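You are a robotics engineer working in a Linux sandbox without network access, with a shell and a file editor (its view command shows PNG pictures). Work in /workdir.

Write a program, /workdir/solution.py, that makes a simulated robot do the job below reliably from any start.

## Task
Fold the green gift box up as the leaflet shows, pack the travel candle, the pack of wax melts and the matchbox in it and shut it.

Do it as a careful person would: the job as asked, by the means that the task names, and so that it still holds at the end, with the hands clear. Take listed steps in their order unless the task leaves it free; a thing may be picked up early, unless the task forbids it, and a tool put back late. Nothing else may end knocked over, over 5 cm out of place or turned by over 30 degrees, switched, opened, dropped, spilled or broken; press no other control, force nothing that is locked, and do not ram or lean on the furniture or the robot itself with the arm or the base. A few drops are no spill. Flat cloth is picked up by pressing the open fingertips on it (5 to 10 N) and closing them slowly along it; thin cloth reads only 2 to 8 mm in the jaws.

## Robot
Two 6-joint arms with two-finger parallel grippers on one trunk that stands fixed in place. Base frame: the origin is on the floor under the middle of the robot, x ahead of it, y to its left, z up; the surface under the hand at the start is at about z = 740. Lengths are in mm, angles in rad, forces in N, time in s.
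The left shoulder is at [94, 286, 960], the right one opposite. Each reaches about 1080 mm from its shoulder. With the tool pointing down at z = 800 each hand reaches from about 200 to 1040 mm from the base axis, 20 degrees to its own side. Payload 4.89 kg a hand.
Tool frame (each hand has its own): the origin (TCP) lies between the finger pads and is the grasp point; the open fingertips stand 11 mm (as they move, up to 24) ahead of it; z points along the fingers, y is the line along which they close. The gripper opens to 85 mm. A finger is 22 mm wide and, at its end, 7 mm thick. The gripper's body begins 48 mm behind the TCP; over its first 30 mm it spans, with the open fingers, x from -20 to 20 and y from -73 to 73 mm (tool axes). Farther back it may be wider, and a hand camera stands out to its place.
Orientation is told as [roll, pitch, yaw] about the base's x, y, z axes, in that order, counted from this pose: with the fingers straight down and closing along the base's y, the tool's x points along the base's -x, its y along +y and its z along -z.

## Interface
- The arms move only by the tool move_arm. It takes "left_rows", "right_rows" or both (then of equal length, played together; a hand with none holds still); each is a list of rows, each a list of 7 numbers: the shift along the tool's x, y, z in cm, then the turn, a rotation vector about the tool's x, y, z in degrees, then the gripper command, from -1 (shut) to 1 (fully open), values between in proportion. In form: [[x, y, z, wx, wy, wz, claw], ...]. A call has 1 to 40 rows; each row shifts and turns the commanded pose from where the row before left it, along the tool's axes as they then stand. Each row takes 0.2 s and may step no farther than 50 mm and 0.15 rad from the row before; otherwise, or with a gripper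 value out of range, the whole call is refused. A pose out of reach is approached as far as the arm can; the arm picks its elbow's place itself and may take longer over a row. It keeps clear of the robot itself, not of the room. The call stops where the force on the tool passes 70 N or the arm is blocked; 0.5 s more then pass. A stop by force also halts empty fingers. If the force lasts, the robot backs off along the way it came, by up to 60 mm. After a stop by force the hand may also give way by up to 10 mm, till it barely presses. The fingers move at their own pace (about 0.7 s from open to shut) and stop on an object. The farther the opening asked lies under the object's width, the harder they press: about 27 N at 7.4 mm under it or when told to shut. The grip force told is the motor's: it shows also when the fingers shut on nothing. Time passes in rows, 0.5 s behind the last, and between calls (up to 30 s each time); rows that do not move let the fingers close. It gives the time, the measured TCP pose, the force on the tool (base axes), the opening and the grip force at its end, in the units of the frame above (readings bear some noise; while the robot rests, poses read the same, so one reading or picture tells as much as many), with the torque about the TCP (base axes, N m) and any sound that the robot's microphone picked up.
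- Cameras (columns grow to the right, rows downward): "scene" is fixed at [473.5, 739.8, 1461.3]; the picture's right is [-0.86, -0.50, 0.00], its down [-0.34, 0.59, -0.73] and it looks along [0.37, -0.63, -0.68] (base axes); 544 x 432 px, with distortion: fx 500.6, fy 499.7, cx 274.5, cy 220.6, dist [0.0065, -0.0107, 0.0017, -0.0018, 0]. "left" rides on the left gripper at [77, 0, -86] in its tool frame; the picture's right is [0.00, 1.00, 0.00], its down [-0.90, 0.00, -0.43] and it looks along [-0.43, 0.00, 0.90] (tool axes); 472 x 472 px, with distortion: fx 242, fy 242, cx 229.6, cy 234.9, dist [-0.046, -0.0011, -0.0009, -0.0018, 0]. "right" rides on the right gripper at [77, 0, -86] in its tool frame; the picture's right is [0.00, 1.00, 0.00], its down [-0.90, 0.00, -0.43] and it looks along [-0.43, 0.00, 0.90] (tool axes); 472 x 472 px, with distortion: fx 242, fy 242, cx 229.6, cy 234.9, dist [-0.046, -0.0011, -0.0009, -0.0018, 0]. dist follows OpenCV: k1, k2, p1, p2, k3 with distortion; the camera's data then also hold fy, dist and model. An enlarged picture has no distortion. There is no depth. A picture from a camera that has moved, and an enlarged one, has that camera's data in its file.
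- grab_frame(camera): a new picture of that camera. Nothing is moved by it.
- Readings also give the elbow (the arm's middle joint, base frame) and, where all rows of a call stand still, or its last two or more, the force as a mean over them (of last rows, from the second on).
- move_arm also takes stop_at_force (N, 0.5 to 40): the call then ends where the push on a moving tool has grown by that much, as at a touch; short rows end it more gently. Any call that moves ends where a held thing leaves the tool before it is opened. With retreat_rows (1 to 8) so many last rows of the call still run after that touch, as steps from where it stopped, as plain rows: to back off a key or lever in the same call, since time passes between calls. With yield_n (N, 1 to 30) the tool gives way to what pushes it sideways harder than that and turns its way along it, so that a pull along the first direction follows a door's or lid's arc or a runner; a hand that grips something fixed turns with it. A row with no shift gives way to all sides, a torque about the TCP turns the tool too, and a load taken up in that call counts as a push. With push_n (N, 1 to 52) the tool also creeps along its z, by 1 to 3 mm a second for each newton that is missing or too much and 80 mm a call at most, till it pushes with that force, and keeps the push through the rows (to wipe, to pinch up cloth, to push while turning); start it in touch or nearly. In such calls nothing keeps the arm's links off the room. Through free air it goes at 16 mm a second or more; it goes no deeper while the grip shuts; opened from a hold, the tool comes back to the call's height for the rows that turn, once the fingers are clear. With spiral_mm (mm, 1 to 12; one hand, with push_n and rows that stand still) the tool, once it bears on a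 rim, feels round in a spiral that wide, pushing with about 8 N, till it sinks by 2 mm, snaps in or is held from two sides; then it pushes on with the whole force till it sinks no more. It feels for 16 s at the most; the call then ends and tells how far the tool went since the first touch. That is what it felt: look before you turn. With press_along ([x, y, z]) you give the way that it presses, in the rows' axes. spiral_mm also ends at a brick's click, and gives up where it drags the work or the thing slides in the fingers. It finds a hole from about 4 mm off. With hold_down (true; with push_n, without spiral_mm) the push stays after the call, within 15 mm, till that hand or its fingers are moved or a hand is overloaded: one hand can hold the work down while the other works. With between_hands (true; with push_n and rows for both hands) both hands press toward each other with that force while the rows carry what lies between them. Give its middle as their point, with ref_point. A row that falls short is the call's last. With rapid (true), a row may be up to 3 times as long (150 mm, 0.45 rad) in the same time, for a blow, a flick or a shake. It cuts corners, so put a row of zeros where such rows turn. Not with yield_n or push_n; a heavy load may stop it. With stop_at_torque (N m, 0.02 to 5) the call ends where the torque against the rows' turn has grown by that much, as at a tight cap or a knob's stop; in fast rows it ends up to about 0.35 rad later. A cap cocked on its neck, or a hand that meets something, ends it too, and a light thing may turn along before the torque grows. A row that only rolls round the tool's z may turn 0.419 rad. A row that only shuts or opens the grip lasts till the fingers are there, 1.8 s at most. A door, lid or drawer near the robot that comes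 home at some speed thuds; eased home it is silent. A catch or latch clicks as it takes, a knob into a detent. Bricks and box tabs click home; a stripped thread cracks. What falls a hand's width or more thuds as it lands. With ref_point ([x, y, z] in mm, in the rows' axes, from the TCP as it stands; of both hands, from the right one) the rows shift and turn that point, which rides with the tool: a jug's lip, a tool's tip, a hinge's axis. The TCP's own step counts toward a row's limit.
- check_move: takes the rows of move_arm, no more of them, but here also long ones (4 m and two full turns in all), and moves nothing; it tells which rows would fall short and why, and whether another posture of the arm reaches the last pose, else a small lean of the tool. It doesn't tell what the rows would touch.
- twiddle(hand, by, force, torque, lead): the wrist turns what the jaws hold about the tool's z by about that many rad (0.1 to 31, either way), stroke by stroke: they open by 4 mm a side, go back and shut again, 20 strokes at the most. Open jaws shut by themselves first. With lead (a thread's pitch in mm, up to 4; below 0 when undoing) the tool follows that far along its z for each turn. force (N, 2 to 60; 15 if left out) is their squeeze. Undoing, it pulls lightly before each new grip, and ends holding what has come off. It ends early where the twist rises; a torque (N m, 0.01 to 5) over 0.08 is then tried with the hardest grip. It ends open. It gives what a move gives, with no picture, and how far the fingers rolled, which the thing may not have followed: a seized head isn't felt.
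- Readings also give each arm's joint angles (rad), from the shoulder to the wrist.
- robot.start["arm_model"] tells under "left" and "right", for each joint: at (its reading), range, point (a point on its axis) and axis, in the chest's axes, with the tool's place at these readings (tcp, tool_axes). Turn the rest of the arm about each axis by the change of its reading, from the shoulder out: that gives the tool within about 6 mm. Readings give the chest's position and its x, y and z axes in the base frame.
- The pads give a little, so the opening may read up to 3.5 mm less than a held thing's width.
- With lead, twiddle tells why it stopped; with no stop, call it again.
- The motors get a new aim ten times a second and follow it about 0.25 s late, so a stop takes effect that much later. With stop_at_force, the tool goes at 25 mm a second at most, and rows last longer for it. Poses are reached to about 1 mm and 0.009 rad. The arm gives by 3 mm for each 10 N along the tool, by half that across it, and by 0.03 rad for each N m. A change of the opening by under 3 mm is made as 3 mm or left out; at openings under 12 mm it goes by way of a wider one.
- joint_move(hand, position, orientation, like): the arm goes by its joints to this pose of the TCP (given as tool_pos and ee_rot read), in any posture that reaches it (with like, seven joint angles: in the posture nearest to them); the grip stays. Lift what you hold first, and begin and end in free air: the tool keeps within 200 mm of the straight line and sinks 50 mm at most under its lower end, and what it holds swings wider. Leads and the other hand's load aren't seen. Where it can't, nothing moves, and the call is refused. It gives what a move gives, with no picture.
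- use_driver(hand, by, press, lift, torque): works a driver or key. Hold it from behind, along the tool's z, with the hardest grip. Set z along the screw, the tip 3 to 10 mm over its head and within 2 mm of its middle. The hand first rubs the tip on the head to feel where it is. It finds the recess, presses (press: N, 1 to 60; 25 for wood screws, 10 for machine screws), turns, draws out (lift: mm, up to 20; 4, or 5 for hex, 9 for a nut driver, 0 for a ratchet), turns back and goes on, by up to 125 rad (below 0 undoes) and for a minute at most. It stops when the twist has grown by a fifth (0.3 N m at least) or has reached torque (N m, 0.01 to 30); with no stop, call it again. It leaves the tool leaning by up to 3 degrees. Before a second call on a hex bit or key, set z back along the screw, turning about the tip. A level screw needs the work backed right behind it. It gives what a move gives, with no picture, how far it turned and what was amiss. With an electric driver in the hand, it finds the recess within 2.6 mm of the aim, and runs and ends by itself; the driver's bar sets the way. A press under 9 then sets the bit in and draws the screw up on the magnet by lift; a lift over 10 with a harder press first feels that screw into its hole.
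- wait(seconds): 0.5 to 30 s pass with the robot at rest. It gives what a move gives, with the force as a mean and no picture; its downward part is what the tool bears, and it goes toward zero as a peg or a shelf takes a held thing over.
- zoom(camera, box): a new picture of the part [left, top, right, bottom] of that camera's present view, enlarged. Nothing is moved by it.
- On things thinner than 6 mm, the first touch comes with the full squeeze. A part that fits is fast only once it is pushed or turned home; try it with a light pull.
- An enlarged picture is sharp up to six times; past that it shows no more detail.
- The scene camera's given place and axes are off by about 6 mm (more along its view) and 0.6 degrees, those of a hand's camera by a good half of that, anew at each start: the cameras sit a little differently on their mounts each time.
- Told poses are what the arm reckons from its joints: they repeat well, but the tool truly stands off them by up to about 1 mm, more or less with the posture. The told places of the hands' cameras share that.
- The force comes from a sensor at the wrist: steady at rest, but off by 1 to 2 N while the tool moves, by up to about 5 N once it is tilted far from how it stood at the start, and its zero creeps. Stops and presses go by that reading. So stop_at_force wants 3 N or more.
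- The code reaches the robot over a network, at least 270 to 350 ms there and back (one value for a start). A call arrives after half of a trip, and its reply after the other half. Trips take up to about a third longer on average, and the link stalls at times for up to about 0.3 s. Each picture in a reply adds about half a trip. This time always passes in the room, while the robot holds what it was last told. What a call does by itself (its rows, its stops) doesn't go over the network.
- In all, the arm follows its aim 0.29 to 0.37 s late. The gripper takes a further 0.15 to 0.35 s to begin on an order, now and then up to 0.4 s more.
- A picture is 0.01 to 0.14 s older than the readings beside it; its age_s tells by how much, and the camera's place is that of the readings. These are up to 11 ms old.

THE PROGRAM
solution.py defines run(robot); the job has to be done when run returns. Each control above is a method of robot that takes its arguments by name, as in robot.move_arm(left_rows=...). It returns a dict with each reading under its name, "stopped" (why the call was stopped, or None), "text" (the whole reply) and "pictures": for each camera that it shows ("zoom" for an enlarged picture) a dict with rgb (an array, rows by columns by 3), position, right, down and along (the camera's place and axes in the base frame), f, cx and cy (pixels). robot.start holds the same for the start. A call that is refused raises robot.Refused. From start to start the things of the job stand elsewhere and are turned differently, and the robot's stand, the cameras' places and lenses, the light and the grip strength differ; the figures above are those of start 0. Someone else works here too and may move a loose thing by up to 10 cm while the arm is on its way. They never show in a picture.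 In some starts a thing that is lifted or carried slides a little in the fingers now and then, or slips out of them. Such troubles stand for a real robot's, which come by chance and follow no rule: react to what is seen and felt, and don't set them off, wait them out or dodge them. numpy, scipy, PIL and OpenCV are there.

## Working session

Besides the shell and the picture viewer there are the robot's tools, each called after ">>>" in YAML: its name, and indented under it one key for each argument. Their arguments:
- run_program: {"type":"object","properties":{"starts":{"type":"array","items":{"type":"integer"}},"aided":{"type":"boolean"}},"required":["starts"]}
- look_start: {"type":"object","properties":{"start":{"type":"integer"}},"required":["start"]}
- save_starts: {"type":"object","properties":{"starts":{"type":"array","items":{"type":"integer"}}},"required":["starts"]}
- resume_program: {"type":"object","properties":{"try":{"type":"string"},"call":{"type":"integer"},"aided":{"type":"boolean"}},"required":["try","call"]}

Start 0 reads:
clock: 0.0
left_tool_pos: [514.9, 398.6, 1000.6]
left_ee_rot: [0.0, 0.0, -0.002]
left_ft_force: [0.0, 0.0, 0.0]
left_moment: [0.0, 0.0, 0.0]
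left_opening: 85.1
left_grasp_force: 0.1
left_joint angles: [-0.253, -0.072, 0.0, 2.012, 1.939, 1.571, -0.253]
left_elbow: [31.9, 406.0, 1384.0]
right_tool_pos: [622.1, -177.4, 1032.8]
right_ee_rot: [0.0, 0.0, 0.0]
right_ft_force: [0.0, 0.0, 0.0]
right_moment: [0.0, 0.0, 0.0]
right_opening: 85.1
right_grasp_force: 0.2
right_joint angles: [0.187, 0.278, 0.0, 1.534, 1.813, 1.571, 0.187]
right_elbow: [172.8, -390.8, 1369.0]
chest position: [-0.1, -0.0, 960.1]
chest axes: [[1.0, -0.0004, 0.0], [0.0004, 1.0, 0.0], [0.0, 0.0, 1.0]]
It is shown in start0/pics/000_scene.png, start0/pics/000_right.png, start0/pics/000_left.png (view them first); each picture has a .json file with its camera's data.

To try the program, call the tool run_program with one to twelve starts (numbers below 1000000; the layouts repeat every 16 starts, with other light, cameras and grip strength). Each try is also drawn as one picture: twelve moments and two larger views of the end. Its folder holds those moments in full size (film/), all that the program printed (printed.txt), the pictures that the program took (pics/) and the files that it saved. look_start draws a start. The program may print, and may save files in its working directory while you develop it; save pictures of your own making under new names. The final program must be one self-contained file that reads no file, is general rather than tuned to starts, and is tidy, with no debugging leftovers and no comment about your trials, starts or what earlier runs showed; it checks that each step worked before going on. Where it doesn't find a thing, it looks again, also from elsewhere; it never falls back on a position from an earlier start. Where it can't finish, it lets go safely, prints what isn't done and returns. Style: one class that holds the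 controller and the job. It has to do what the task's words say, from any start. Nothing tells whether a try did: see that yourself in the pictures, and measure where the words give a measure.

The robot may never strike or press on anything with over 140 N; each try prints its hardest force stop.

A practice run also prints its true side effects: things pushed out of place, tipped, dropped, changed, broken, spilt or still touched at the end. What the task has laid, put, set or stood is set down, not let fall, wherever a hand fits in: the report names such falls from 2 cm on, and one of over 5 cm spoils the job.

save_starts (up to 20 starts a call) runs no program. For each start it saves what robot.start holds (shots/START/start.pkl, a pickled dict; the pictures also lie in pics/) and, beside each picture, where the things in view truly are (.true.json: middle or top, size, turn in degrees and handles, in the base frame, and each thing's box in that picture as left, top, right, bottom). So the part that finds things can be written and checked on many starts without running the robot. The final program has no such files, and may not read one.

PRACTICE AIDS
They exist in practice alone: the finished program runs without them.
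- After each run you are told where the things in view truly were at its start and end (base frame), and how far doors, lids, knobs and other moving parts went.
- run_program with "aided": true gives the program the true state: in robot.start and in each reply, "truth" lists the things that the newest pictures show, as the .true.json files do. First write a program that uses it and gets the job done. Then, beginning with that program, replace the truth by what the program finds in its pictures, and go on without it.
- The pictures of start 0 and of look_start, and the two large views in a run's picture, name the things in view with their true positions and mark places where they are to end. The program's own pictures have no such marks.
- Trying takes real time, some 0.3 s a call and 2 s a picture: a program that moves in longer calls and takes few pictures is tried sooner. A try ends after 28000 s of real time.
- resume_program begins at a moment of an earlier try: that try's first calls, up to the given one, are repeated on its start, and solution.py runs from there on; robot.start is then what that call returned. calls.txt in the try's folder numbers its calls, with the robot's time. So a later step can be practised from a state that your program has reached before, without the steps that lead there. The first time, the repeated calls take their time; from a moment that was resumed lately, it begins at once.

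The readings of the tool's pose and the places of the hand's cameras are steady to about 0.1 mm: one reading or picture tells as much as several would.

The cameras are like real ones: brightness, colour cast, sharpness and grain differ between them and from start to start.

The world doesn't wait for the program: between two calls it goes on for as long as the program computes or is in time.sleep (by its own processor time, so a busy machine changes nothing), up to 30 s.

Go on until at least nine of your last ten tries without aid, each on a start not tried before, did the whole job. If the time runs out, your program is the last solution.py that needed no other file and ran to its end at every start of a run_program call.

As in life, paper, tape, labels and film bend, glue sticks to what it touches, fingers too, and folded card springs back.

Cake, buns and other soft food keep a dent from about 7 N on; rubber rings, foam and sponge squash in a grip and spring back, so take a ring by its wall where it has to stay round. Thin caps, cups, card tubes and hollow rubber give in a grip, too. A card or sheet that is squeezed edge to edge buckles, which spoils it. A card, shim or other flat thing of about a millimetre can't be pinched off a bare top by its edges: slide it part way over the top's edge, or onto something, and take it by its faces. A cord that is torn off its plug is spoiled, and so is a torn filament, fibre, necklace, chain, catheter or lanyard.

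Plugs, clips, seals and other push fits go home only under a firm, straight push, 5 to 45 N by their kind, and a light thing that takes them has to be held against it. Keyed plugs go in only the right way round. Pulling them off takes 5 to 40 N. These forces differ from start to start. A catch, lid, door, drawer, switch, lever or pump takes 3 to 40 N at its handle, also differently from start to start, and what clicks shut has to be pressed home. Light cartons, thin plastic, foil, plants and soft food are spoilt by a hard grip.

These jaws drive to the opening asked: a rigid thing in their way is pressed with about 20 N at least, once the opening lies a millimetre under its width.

```bash
cd /workdir; ls -laR . | head -50; cat start0/pics/*.json; nproc; free -g; python3 -c "import cv2, scipy, numpy; print(cv2.__version__, scipy.__version__, numpy.__version__)"; pip list 2>/dev/null
```

```text
.:
total 16
drwxr-xr-x  4 agent agent 4096 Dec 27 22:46 .
drwxr-xr-x 22 root  root  4096 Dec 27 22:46 ..
drwxr-xr-x  2 agent agent 4096 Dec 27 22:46 pics
drwxr-xr-x  3 agent agent 4096 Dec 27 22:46 start0

./pics:
total 8
drwxr-xr-x 2 agent agent 4096 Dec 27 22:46 .
drwxr-xr-x 4 agent agent 4096 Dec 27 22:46 ..

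./start0:
total 12
drwxr-xr-x 3 agent agent 4096 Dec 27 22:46 .
drwxr-xr-x 4 agent agent 4096 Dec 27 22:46 ..
drwxr-xr-x 2 agent agent 4096 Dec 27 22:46 pics

./start0/pics:
total 1020
drwxr-xr-x 2 agent agent   4096 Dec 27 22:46 .
drwxr-xr-x 3 agent agent   4096 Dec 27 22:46 ..
-rw-r--r-- 1 agent agent    274 Jan  1  1970 000_left.json
-rw-r--r-- 1 agent agent 328287 Jan  1  1970 000_left.png
-rw-r--r-- 1 agent agent    272 Jan  1  1970 000_right.json
-rw-r--r-- 1 agent agent 316881 Jan  1  1970 000_right.png
-rw-r--r-- 1 agent agent    275 Jan  1  1970 000_scene.json
-rw-r--r-- 1 agent agent 371971 Jan  1  1970 000_scene.png
{"position": [438.7, 398.1, 1086.0], "right": [0.0021, 1.0, 0.0004], "down": [0.9026, -0.0021, 0.4306], "along": [0.4306, -0.0005, -0.9026], "f": 242.0, "cx": 229.6, "cy": 234.9, "fy": 242.0, "dist": [-0.046, -0.0011, -0.0009, -0.0018, 0], "model": "radial", "age_s": 0.041}{"position": [545.0, -177.3, 1118.7], "right": [0.0011, 1.0, 0.0002], "down": [0.9024, -0.001, 0.431], "along": [0.431, -0.0004, -0.9024], "f": 242.0, "cx": 229.6, "cy": 234.9, "fy": 242.0, "dist": [-0.046, -0.0011, -0.0009, -0.0018, 0], "model": "radial", "age_s": 0.028}{"position": [473.5, 739.8, 1461.3], "right": [-0.8643, -0.503, 0.0], "down": [-0.3441, 0.5914, -0.7293], "along": [0.3668, -0.6303, -0.6842], "f": 500.6, "cx": 274.5, "cy": 220.6, "fy": 499.7, "dist": [0.0065, -0.0107, 0.0017, -0.0018, 0], "model": "radial", "age_s": 0.102}2
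               total        used        free      shared  buff/cache   available
Mem:               3           0           3           0           0           3
Swap:              0           0           0
4.12.0 1.16.1 2.3.5
```

View /workdir/start0/pics/000_scene.png

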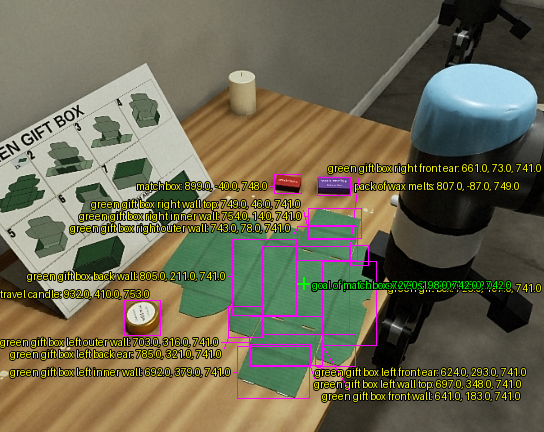

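View /workdir/start0/pics/000_right.png

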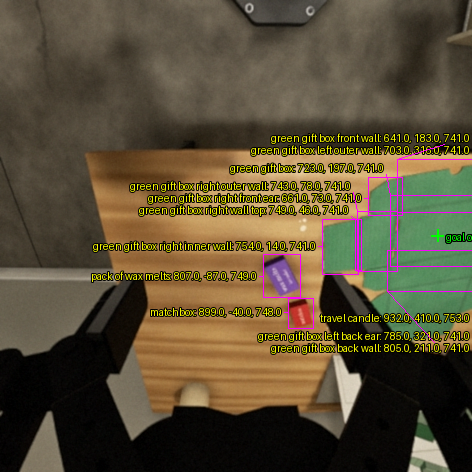

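View /workdir/start0/pics/000_left.png

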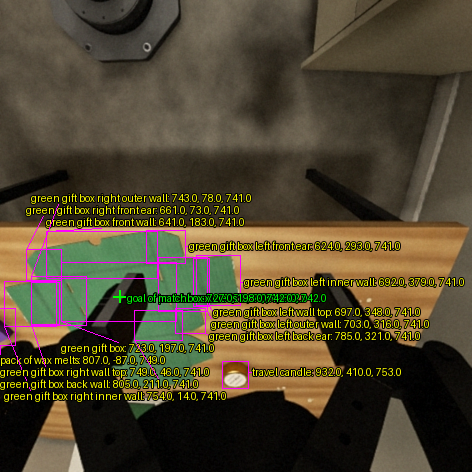

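>>> save_starts:
  starts: [0,1,2,3,4,5,6,7,8,9,10,11,12,13,14,15]

```text
shots/0: start.pkl, pics/000_scene.true.json, pics/000_right.true.json, pics/000_left.true.json
shots/1: start.pkl, pics/000_scene.true.json, pics/000_right.true.json, pics/000_left.true.json
shots/2: start.pkl, pics/000_scene.true.json, pics/000_right.true.json, pics/000_left.true.json
shots/3: start.pkl, pics/000_scene.true.json, pics/000_right.true.json, pics/000_left.true.json
shots/4: start.pkl, pics/000_scene.true.json, pics/000_right.true.json, pics/000_left.true.json
shots/5: start.pkl, pics/000_scene.true.json, pics/000_right.true.json, pics/000_left.true.json
shots/6: start.pkl, pics/000_scene.true.json, pics/000_right.true.json, pics/000_left.true.json
shots/7: start.pkl, pics/000_scene.true.json, pics/000_right.true.json, pics/000_left.true.json
shots/8: start.pkl, pics/000_scene.true.json, pics/000_right.true.json, pics/000_left.true.json
shots/9: start.pkl, pics/000_scene.true.json, pics/000_right.true.json, pics/000_left.true.json
shots/10: start.pkl, pics/000_scene.true.json, pics/000_right.true.json, pics/000_left.true.json
shots/11: start.pkl, pics/000_scene.true.json, pics/000_right.true.json, pics/000_left.true.json
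shots/12: start.pkl, pics/000_scene.true.json, pics/000_right.true.json, pics/000_left.true.json
shots/13: start.pkl, pics/000_scene.true.json, pics/000_right.true.json, pics/000_left.true.json
shots/14: start.pkl, pics/000_scene.true.json, pics/000_right.true.json, pics/000_left.true.json
shots/15: start.pkl, pics/000_scene.true.json, pics/000_right.true.json, pics/000_left.true.json
```

```bash
cd /workdir; cat > solution.py <<'EOF'
import numpy as np
from PIL import Image
def run(robot):
    print(robot.start.keys())
    print(robot.start['text'])
    print(robot.start.get('truth'))
    print(robot.start['arm_model'])
    r = robot.zoom(camera="scene", box=[0,50,220,320])
    print(r['text'])
    print({k:(v.shape if k=='rgb' else v) for k,v in r['pictures']['zoom'].items()})
    r = robot.zoom(camera="scene", box=[0,90,110,200])
    r = robot.zoom(camera="scene", box=[70,70,180,180])
    r = robot.zoom(camera="scene", box=[0,190,110,300])
    r = robot.zoom(camera="scene", box=[80,140,210,270])
    r = robot.zoom(camera="scene", box=[160,180,400,420])
EOF
```

```text
(no output)
```

>>> run_program:
  starts: [0]
  aided: true

```text
start 0: the program ran to its end; ended at 3 s after 6 calls; force stops 0; side effects: none; picture: runs/002_start0/film.png
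truly, at the start (base frame, mm): green gift box middle [723.0, 197.0, 741.0], turned -80.0 degrees; travel candle middle [932.0, 410.0, 753.0], turned -36.0 degrees; green gift box inside top [727.0, 198.0, 742.0], turned -80.0 degrees; pack of wax melts middle [807.0, -87.0, 749.0], turned -152.0 degrees; matchbox middle [899.0, -40.0, 748.0], turned -161.0 degrees; green gift box left front ear middle [624.0, 293.0, 741.0], turned to -0.0 degrees (shut 90.0, open 0.0); green gift box left inner wall middle [692.0, 379.0, 741.0], turned to 0.0 degrees (shut 90.0, open 0.0); green gift box left wall top middle [697.0, 348.0, 741.0], turned to 0.0 degrees (shut 90.0, open 0.0); green gift box left outer wall middle [703.0, 316.0, 741.0], turned to -0.0 degrees (shut 90.0, open 0.0); green gift box front wall middle [641.0, 183.0, 741.0], turned to 0.0 degrees (shut 90.0, open 0.0); green gift box right inner wall middle [754.0, 14.0, 741.0], turned to 0.0 degrees (shut 90.0, open 0.0); green gift box left back ear middle [785.0, 321.0, 741.0], turned to 0.0 degrees (shut 90.0, open 0.0); green gift box right front ear middle [661.0, 73.0, 741.0], turned to -0.0 degrees (shut 90.0, open 0.0); green gift box right wall top middle [749.0, 46.0, 741.0], turned to 0.0 degrees (shut 90.0, open 0.0); green gift box right outer wall middle [743.0, 78.0, 741.0], turned to -0.0 degrees (shut 90.0, open 0.0); green gift box back wall middle [805.0, 211.0, 741.0], turned to -0.0 degrees (shut 90.0, open 0.0)
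truly, at the end (base frame, mm): green gift box middle [723.0, 197.0, 741.0], turned -80.0 degrees; travel candle middle [932.0, 410.0, 753.0], turned -36.0 degrees; green gift box inside top [727.0, 198.0, 742.0], turned -80.0 degrees; pack of wax melts middle [807.0, -87.0, 749.0], turned -152.0 degrees; matchbox middle [899.0, -40.0, 748.0], turned -161.0 degrees; green gift box left front ear middle [624.0, 293.0, 741.0], turned to -0.0 degrees (shut 90.0, open 0.0); green gift box left inner wall middle [692.0, 379.0, 741.0], turned to 0.0 degrees (shut 90.0, open 0.0); green gift box left wall top middle [697.0, 348.0, 741.0], turned to 0.0 degrees (shut 90.0, open 0.0); green gift box left outer wall middle [703.0, 316.0, 741.0], turned to -0.0 degrees (shut 90.0, open 0.0); green gift box front wall middle [641.0, 183.0, 741.0], turned to 0.0 degrees (shut 90.0, open 0.0); green gift box right inner wall middle [754.0, 14.0, 741.0], turned to 0.0 degrees (shut 90.0, open 0.0); green gift box left back ear middle [785.0, 321.0, 741.0], turned to 0.0 degrees (shut 90.0, open 0.0); green gift box right front ear middle [661.0, 73.0, 741.0], turned to -0.0 degrees (shut 90.0, open 0.0); green gift box right wall top middle [749.0, 46.0, 741.0], turned to 0.0 degrees (shut 90.0, open 0.0); green gift box right outer wall middle [743.0, 78.0, 741.0], turned to -0.0 degrees (shut 90.0, open 0.0); green gift box back wall middle [805.0, 211.0, 741.0], turned to -0.0 degrees (shut 90.0, open 0.0)
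truly, parts that move: green gift box left front ear turns from 90 (shut) to 0 (open) degrees: -0 at the start, -0 to -0 on the way, -0 at the end; green gift box left inner wall turns from 90 (shut) to 0 (open) degrees: 0 at the start, 0 to 0 on the way, 0 at the end; green gift box left wall top turns from 90 (shut) to 0 (open) degrees: 0 at the start, 0 to 0 on the way, 0 at the end; green gift box left outer wall turns from 90 (shut) to 0 (open) degrees: -0 at the start, -0 to -0 on the way, -0 at the end; green gift box front wall turns from 90 (shut) to 0 (open) degrees: 0 at the start, 0 to 0 on the way, 0 at the end; green gift box right inner wall turns from 90 (shut) to 0 (open) degrees: 0 at the start, 0 to 0 on the way, 0 at the end; green gift box left back ear turns from 90 (shut) to 0 (open) degrees: 0 at the start, 0 to 0 on the way, 0 at the end; green gift box right front ear turns from 90 (shut) to 0 (open) degrees: -0 at the start, -0 to -0 on the way, -0 at the end
61.0, 73.0, 741.0], 'handles': [[668.0, 56.0, 741.0]], 'moves': 'turns', 'axis': [-0.99, -0.17, 0.0], 'pivot': [655.0, 96.0, 741.0], 'now': -0.0, 'shut_open': [90.0, 0.0]}, {'name': 'green gift box right wall top', 'centre': [749.0, 46.0, 741.0], 'moves': 'turns', 'axis': [-0.99, -0.17, 0.0], 'pivot': [749.0, 48.0, 741.0], 'now': 0.0, 'shut_open': [90.0, 0.0]}, {'name': 'green gift box right outer wall', 'centre': [743.0, 78.0, 741.0], 'moves': 'turns', 'axis': [-0.99, -0.17, 0.0], 'pivot': [738.0, 107.0, 741.0], 'now': -0.0, 'shut_open': [90.0, 0.0]}, {'name': 'green gift box back wall', 'centre': [805.0, 211.0, 741.0], 'moves': 'turns', 'axis': [0.17, -0.99, 0.0], 'pivot': [776.0, 206.0, 741.0], 'now': -0.0, 'shut_open': [90.0, 0.0]}]
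{'left': {'at': [-0.2522, -0.07191, 0.0, 2.01167, 1.93976, 1.5708, -0.25272], 'range': [[-2.96706, 2.96706], [-1.65806, 1.95477], [0.0, 0.0], [0.03491, 2.86234], [-1.15192, 4.76475], [-2.96706, 2.96706], [-3.05433, 3.05433]], 'point': [[60.0, 420.0, 0.0], [94.4, 286.4, 0.0], [94.4, 286.4, 0.0], [32.2, 405.6, 423.9], [386.2, 496.8, 282.5], [417.9, 373.9, 282.5], [514.7, 398.8, 182.5]], 'axis': [[0.0, 0.0, -1.0], [-0.2495, 0.9684, 0.0], [0.0, 0.0, 0.0], [-0.2495, 0.9684, 0.0], [0.2495, -0.9684, 0.0], [0.9684, 0.2495, 0.0], [0.0, 0.0, 1.0]], 'slides': [False, False, False, False, False, False, False], 'tcp': [514.7, 398.8, 40.5], 'tool_axes': [[-1.0, 0.0006, 0.0], [0.0006, 1.0, 0.0], [0.0, 0.0, -1.0]]}, 'right': {'at': [0.1871, 0.27838, 0.0, 1.53432, 1.81287, 1.5708, 0.18727], 'range': [[-2.96706, 2.96706], [-1.65806, 1.95477], [0.0, 0.0], [0.03491, 2.86234], [-1.15192, 4.76475], [-2.96706, 2.96706], [-3.05433, 3.05433]], 'point': [[60.0, -420.0, 0.0], [34.3, -284.4, 0.0], [34.3, -284.4, 0.0], [173.4, -391.4, 408.6], [547.4, -320.6, 314.8], [523.7, -195.8, 314.8], [622.0, -177.2, 214.8]], 'axis': [[0.0, 0.0, 1.0], [-0.1861, 0.9825, 0.0], [0.0, 0.0, 0.0], [-0.1861, 0.9825, 0.0], [0.1861, -0.9825, 0.0], [-0.9825, -0.1861, -0.0003], [0.0003, 0.0001, -1.0]], 'slides': [False, False, False, False, False, False, False], 'tcp': [622.1, -177.2, 72.8], 'tool_axes': [[-1.0, 0.0001, -0.0003], [0.0001, 1.0, 0.0001], [0.0003, 0.0001, -1.0]]}}
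1.61 times; it has an f, cx and cy of its own
{'position': array([ 473.5,  739.8, 1461.3]), 'right': array([-0.8643, -0.503 ,  0.    ]), 'down': array([-0.3441,  0.5914, -0.7293]), 'along': array([ 0.3668, -0.6303, -0.6842]), 'f': 805.6, 'cx': 447.1, 'cy': 275.2, 'age_s': 0.082, 'rgb': (435, 544, 3)}
```

```bash
cd /workdir; ls -R runs | head -40; head -c 9000 runs/002_start0/printed.txt; echo; cat runs/002_start0/calls.txt
```

```text
runs:
002_start0

runs/002_start0:
calls.txt
film
film.png
pics
printed.txt
solution.py

runs/002_start0/film:
00_0s.png
01_0s.png
02_0s.png
03_0s.png
04_0s.png
05_0s.png
06_3s.png
07_3s.png
08_3s.png
09_3s.png
10_3s.png
11_3s.png

runs/002_start0/pics:
000_left.json
000_left.png
000_right.json
000_right.png
000_scene.json
000_scene.png
001_zoom.json
001_zoom.png
002_zoom.json
002_zoom.png
003_zoom.json
003_zoom.png
004_zoom.json
004_zoom.png
dict_keys(['stopped', 'text', 'clock', 'left_tool_pos', 'left_ee_rot', 'left_ft_force', 'left_moment', 'left_opening', 'left_grasp_force', 'left_joint angles', 'left_elbow', 'right_tool_pos', 'right_ee_rot', 'right_ft_force', 'right_moment', 'right_opening', 'right_grasp_force', 'right_joint angles', 'right_elbow', 'chest position', 'chest axes', 'truth', 'pictures', 'arm_model'])
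clock: 0.0
left_tool_pos: [514.9, 398.6, 1000.6]
left_ee_rot: [0.0, 0.0, -0.002]
left_ft_force: [0.0, 0.0, 0.0]
left_moment: [0.0, 0.0, 0.0]
left_opening: 85.1
left_grasp_force: 0.1
left_joint angles: [-0.253, -0.072, 0.0, 2.012, 1.939, 1.571, -0.253]
left_elbow: [31.9, 406.0, 1384.0]
right_tool_pos: [622.1, -177.4, 1032.8]
right_ee_rot: [0.0, 0.0, 0.0]
right_ft_force: [0.0, 0.0, 0.0]
right_moment: [0.0, 0.0, 0.0]
right_opening: 85.1
right_grasp_force: 0.2
right_joint angles: [0.187, 0.278, 0.0, 1.534, 1.813, 1.571, 0.187]
right_elbow: [172.8, -390.8, 1369.0]
chest position: [-0.1, -0.0, 960.1]
chest axes: [[1.0, -0.0004, 0.0], [0.0004, 1.0, 0.0], [0.0, 0.0, 1.0]]
[{'name': 'green gift box', 'centre': [723.0, 197.0, 741.0], 'size': [181.0, 107.0, 2.0], 'yaw': -80.0, 'tilt': 0, 'foot_top_z': [740.0, 742.0]}, {'name': 'travel candle', 'centre': [932.0, 410.0, 753.0], 'size': [56.0, 56.0, 26.0], 'yaw': -36.0, 'tilt': 0, 'foot_top_z': [740.0, 766.0]}, {'name': 'green gift box inside', 'top': [727.0, 198.0, 742.0], 'size': [142.0, 81.0], 'yaw': -80.0}, {'name': 'pack of wax melts', 'centre': [807.0, -87.0, 749.0], 'size': [72.0, 40.0, 18.0], 'yaw': -152.0, 'tilt': 0, 'foot_top_z': [740.0, 758.0]}, {'name': 'matchbox', 'centre': [899.0, -40.0, 748.0], 'size': [56.0, 36.0, 17.0], 'yaw': -161.0, 'tilt': 0, 'foot_top_z': [740.0, 757.0]}, {'name': 'green gift box left front ear', 'centre': [624.0, 293.0, 741.0], 'handles': [[624.0, 312.0, 741.0]], 'moves': 'turns', 'axis': [0.99, 0.17, 0.0], 'pivot': [625.0, 270.0, 741.0], 'now': -0.0, 'shut_open': [90.0, 0.0]}, {'name': 'green gift box left inner wall', 'centre': [692.0, 379.0, 741.0], 'handles': [[688.0, 401.0, 741.0]], 'moves': 'turns', 'axis': [0.99, 0.17, 0.0], 'pivot': [697.0, 350.0, 741.0], 'now': 0.0, 'shut_open': [90.0, 0.0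]}, {'name': 'green gift box left wall top', 'centre': [697.0, 348.0, 741.0], 'moves': 'turns', 'axis': [0.99, 0.17, 0.0], 'pivot': [698.0, 346.0, 741.0], 'now': 0.0, 'shut_open': [90.0, 0.0]}, {'name': 'green gift box left outer wall', 'centre': [703.0, 316.0, 741.0], 'moves': 'turns', 'axis': [0.99, 0.17, 0.0], 'pivot': [708.0, 286.0, 741.0], 'now': -0.0, 'shut_open': [90.0, 0.0]}, {'name': 'green gift box front wall', 'centre': [641.0, 183.0, 741.0], 'moves': 'turns', 'axis': [-0.17, 0.99, 0.0], 'pivot': [670.0, 188.0, 741.0], 'now': 0.0, 'shut_open': [90.0, 0.0]}, {'name': 'green gift box right inner wall', 'centre': [754.0, 14.0, 741.0], 'handles': [[758.0, -7.0, 741.0]], 'moves': 'turns', 'axis': [-0.99, -0.17, 0.0], 'pivot': [749.0, 44.0, 741.0], 'now': 0.0, 'shut_open': [90.0, 0.0]}, {'name': 'green gift box left back ear', 'centre': [785.0, 321.0, 741.0], 'handles': [[778.0, 338.0, 741.0]], 'moves': 'turns', 'axis': [0.99, 0.17, 0.0], 'pivot': [791.0, 298.0, 741.0], 'now': 0.0, 'shut_open': [90.0, 0.0]}, {'name': 'green gift box right front ear', 'centre': [661.0, 73.0, 741.0], 'handles': [[668.0, 56.0, 741.0]], 'moves': 'turns', 'axis': [-0.99, -0.17, 0.0], 'pivot': [655.0, 96.0, 741.0], 'now': -0.0, 'shut_open': [90.0, 0.0]}, {'name': 'green gift box right wall top', 'centre': [749.0, 46.0, 741.0], 'moves': 'turns', 'axis': [-0.99, -0.17, 0.0], 'pivot': [749.0, 48.0, 741.0], 'now': 0.0, 'shut_open': [90.0, 0.0]}, {'name': 'green gift box right outer wall', 'centre': [743.0, 78.0, 741.0], 'moves': 'turns', 'axis': [-0.99, -0.17, 0.0], 'pivot': [738.0, 107.0, 741.0], 'now': -0.0, 'shut_open': [90.0, 0.0]}, {'name': 'green gift box back wall', 'centre': [805.0, 211.0, 741.0], 'moves': 'turns', 'axis': [0.17, -0.99, 0.0], 'pivot': [776.0, 206.0, 741.0], 'now': -0.0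, 'shut_open': [90.0, 0.0]}]
{'left': {'at': [-0.2522, -0.07191, 0.0, 2.01167, 1.93976, 1.5708, -0.25272], 'range': [[-2.96706, 2.96706], [-1.65806, 1.95477], [0.0, 0.0], [0.03491, 2.86234], [-1.15192, 4.76475], [-2.96706, 2.96706], [-3.05433, 3.05433]], 'point': [[60.0, 420.0, 0.0], [94.4, 286.4, 0.0], [94.4, 286.4, 0.0], [32.2, 405.6, 423.9], [386.2, 496.8, 282.5], [417.9, 373.9, 282.5], [514.7, 398.8, 182.5]], 'axis': [[0.0, 0.0, -1.0], [-0.2495, 0.9684, 0.0], [0.0, 0.0, 0.0], [-0.2495, 0.9684, 0.0], [0.2495, -0.9684, 0.0], [0.9684, 0.2495, 0.0], [0.0, 0.0, 1.0]], 'slides': [False, False, False, False, False, False, False], 'tcp': [514.7, 398.8, 40.5], 'tool_axes': [[-1.0, 0.0006, 0.0], [0.0006, 1.0, 0.0], [0.0, 0.0, -1.0]]}, 'right': {'at': [0.1871, 0.27838, 0.0, 1.53432, 1.81287, 1.5708, 0.18727], 'range': [[-2.96706, 2.96706], [-1.65806, 1.95477], [0.0, 0.0], [0.03491, 2.86234], [-1.15192, 4.76475], [-2.96706, 2.96706], [-3.05433, 3.05433]], 'point': [[60.0, -420.0, 0.0], [34.3, -284.4, 0.0], [34.3, -284.4, 0.0], [173.4, -391.4, 408.6], [547.4, -320.6, 314.8], [523.7, -195.8, 314.8], [622.0, -177.2, 214.8]], 'axis': [[0.0, 0.0, 1.0], [-0.1861, 0.9825, 0.0], [0.0, 0.0, 0.0], [-0.1861, 0.9825, 0.0], [0.1861, -0.9825, 0.0], [-0.9825, -0.1861, -0.0003], [0.0003, 0.0001, -1.0]], 'slides': [False, False, False, False, False, False, False], 'tcp': [622.1, -177.2, 72.8], 'tool_axes': [[-1.0, 0.0001, -0.0003], [0.0001, 1.0, 0.0001], [0.0003, 0.0001, -1.0]]}}
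1.61 times; it has an f, cx and cy of its own
{'position': array([ 473.5,  739.8, 1461.3]), 'right': array([-0.8643, -0.503 ,  0.    ]), 'down': array([-0.3441,  0.5914, -0.7293]), 'along': array([ 0.3668, -0.6303, -0.6842]), 'f': 805.6, 'cx': 447.1, 'cy': 275.2, 'age_s': 0.082, 'rgb': (435, 544, 3)}

1 0.2 s zoom
2 0.7 s zoom
3 1.1 s zoom
4 1.6 s zoom
5 2.2 s zoom
6 2.7 s zoom
```

View /workdir/runs/002_start0/pics/001_zoom.png

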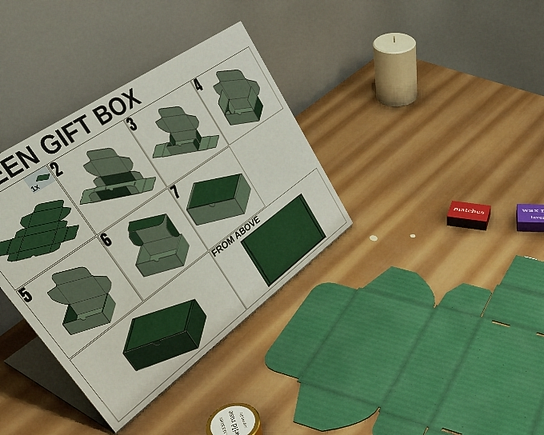

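View /workdir/runs/002_start0/pics/006_zoom.png

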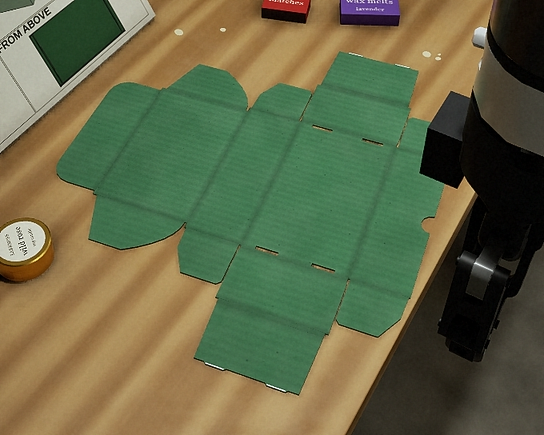

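View /workdir/runs/002_start0/film.png

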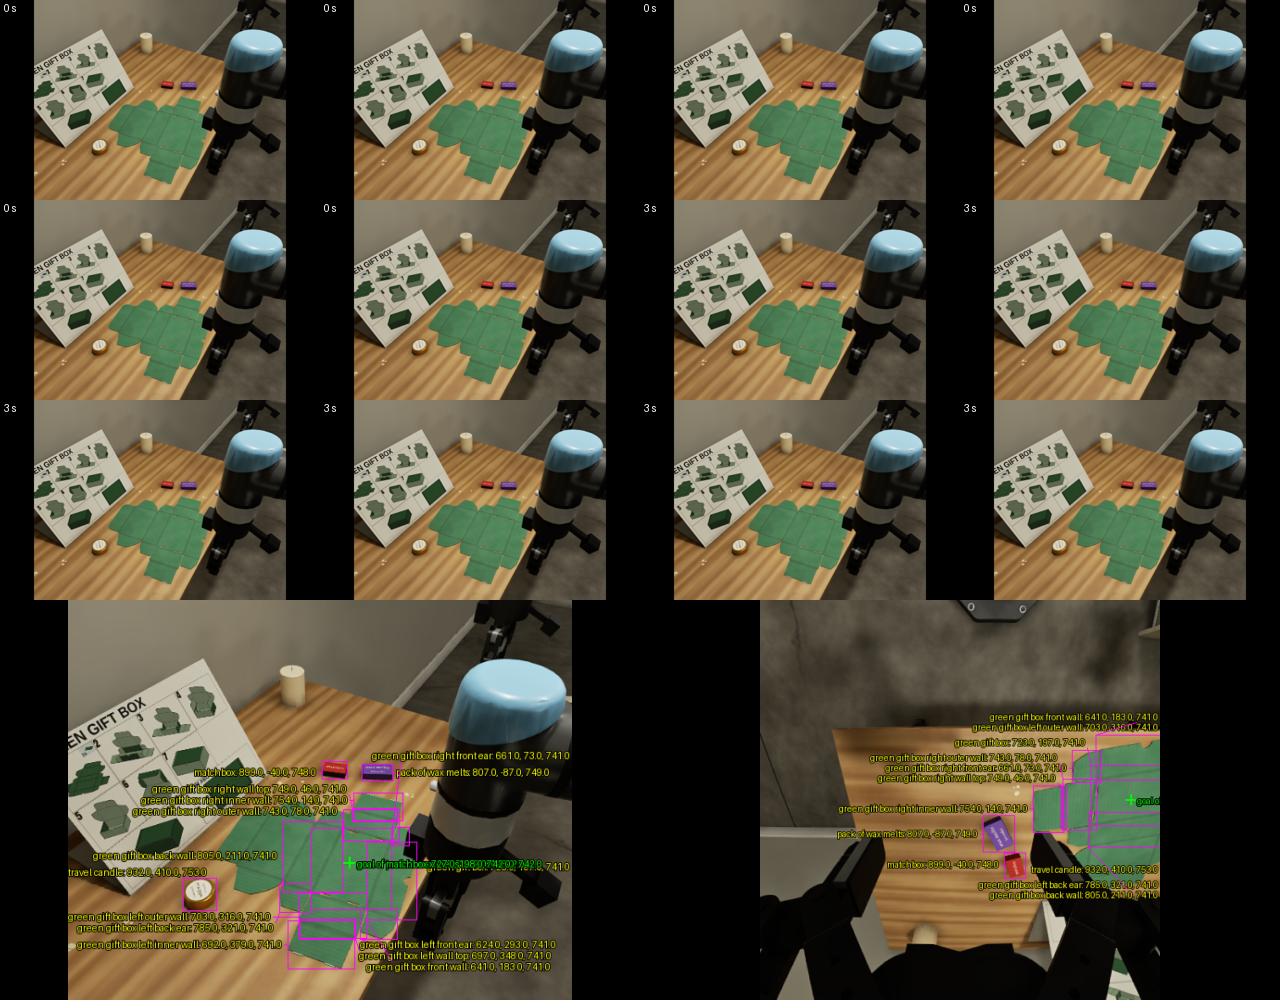

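```bash
cd /workdir; python3 -c "
from PIL import Image
ims=[Image.open(f'runs/002_start0/pics/00{i}_zoom.png') for i in (2,3,4,5)]
W=Image.new('RGB',(1100,880))
for i,im in enumerate(ims): W.paste(im,((i%2)*550,(i//2)*440))
W.save('/tmp/a.png')
ims=[Image.open(f'shots/{i}/pics/000_scene.png') for i in range(16)]
print([im.size for im in ims])
W=Image.new('RGB',(544*4,432*4))
for i,im in enumerate(ims): W.paste(im,((i%4)*544,(i//4)*432))
W.save('/tmp/b.png')
"
```

```text
[(544, 432), (544, 432), (544, 432), (544, 432), (544, 432), (544, 432), (544, 432), (544, 432), (544, 432), (544, 432), (544, 432), (544, 432), (544, 432), (544, 432), (544, 432), (544, 432)]
```

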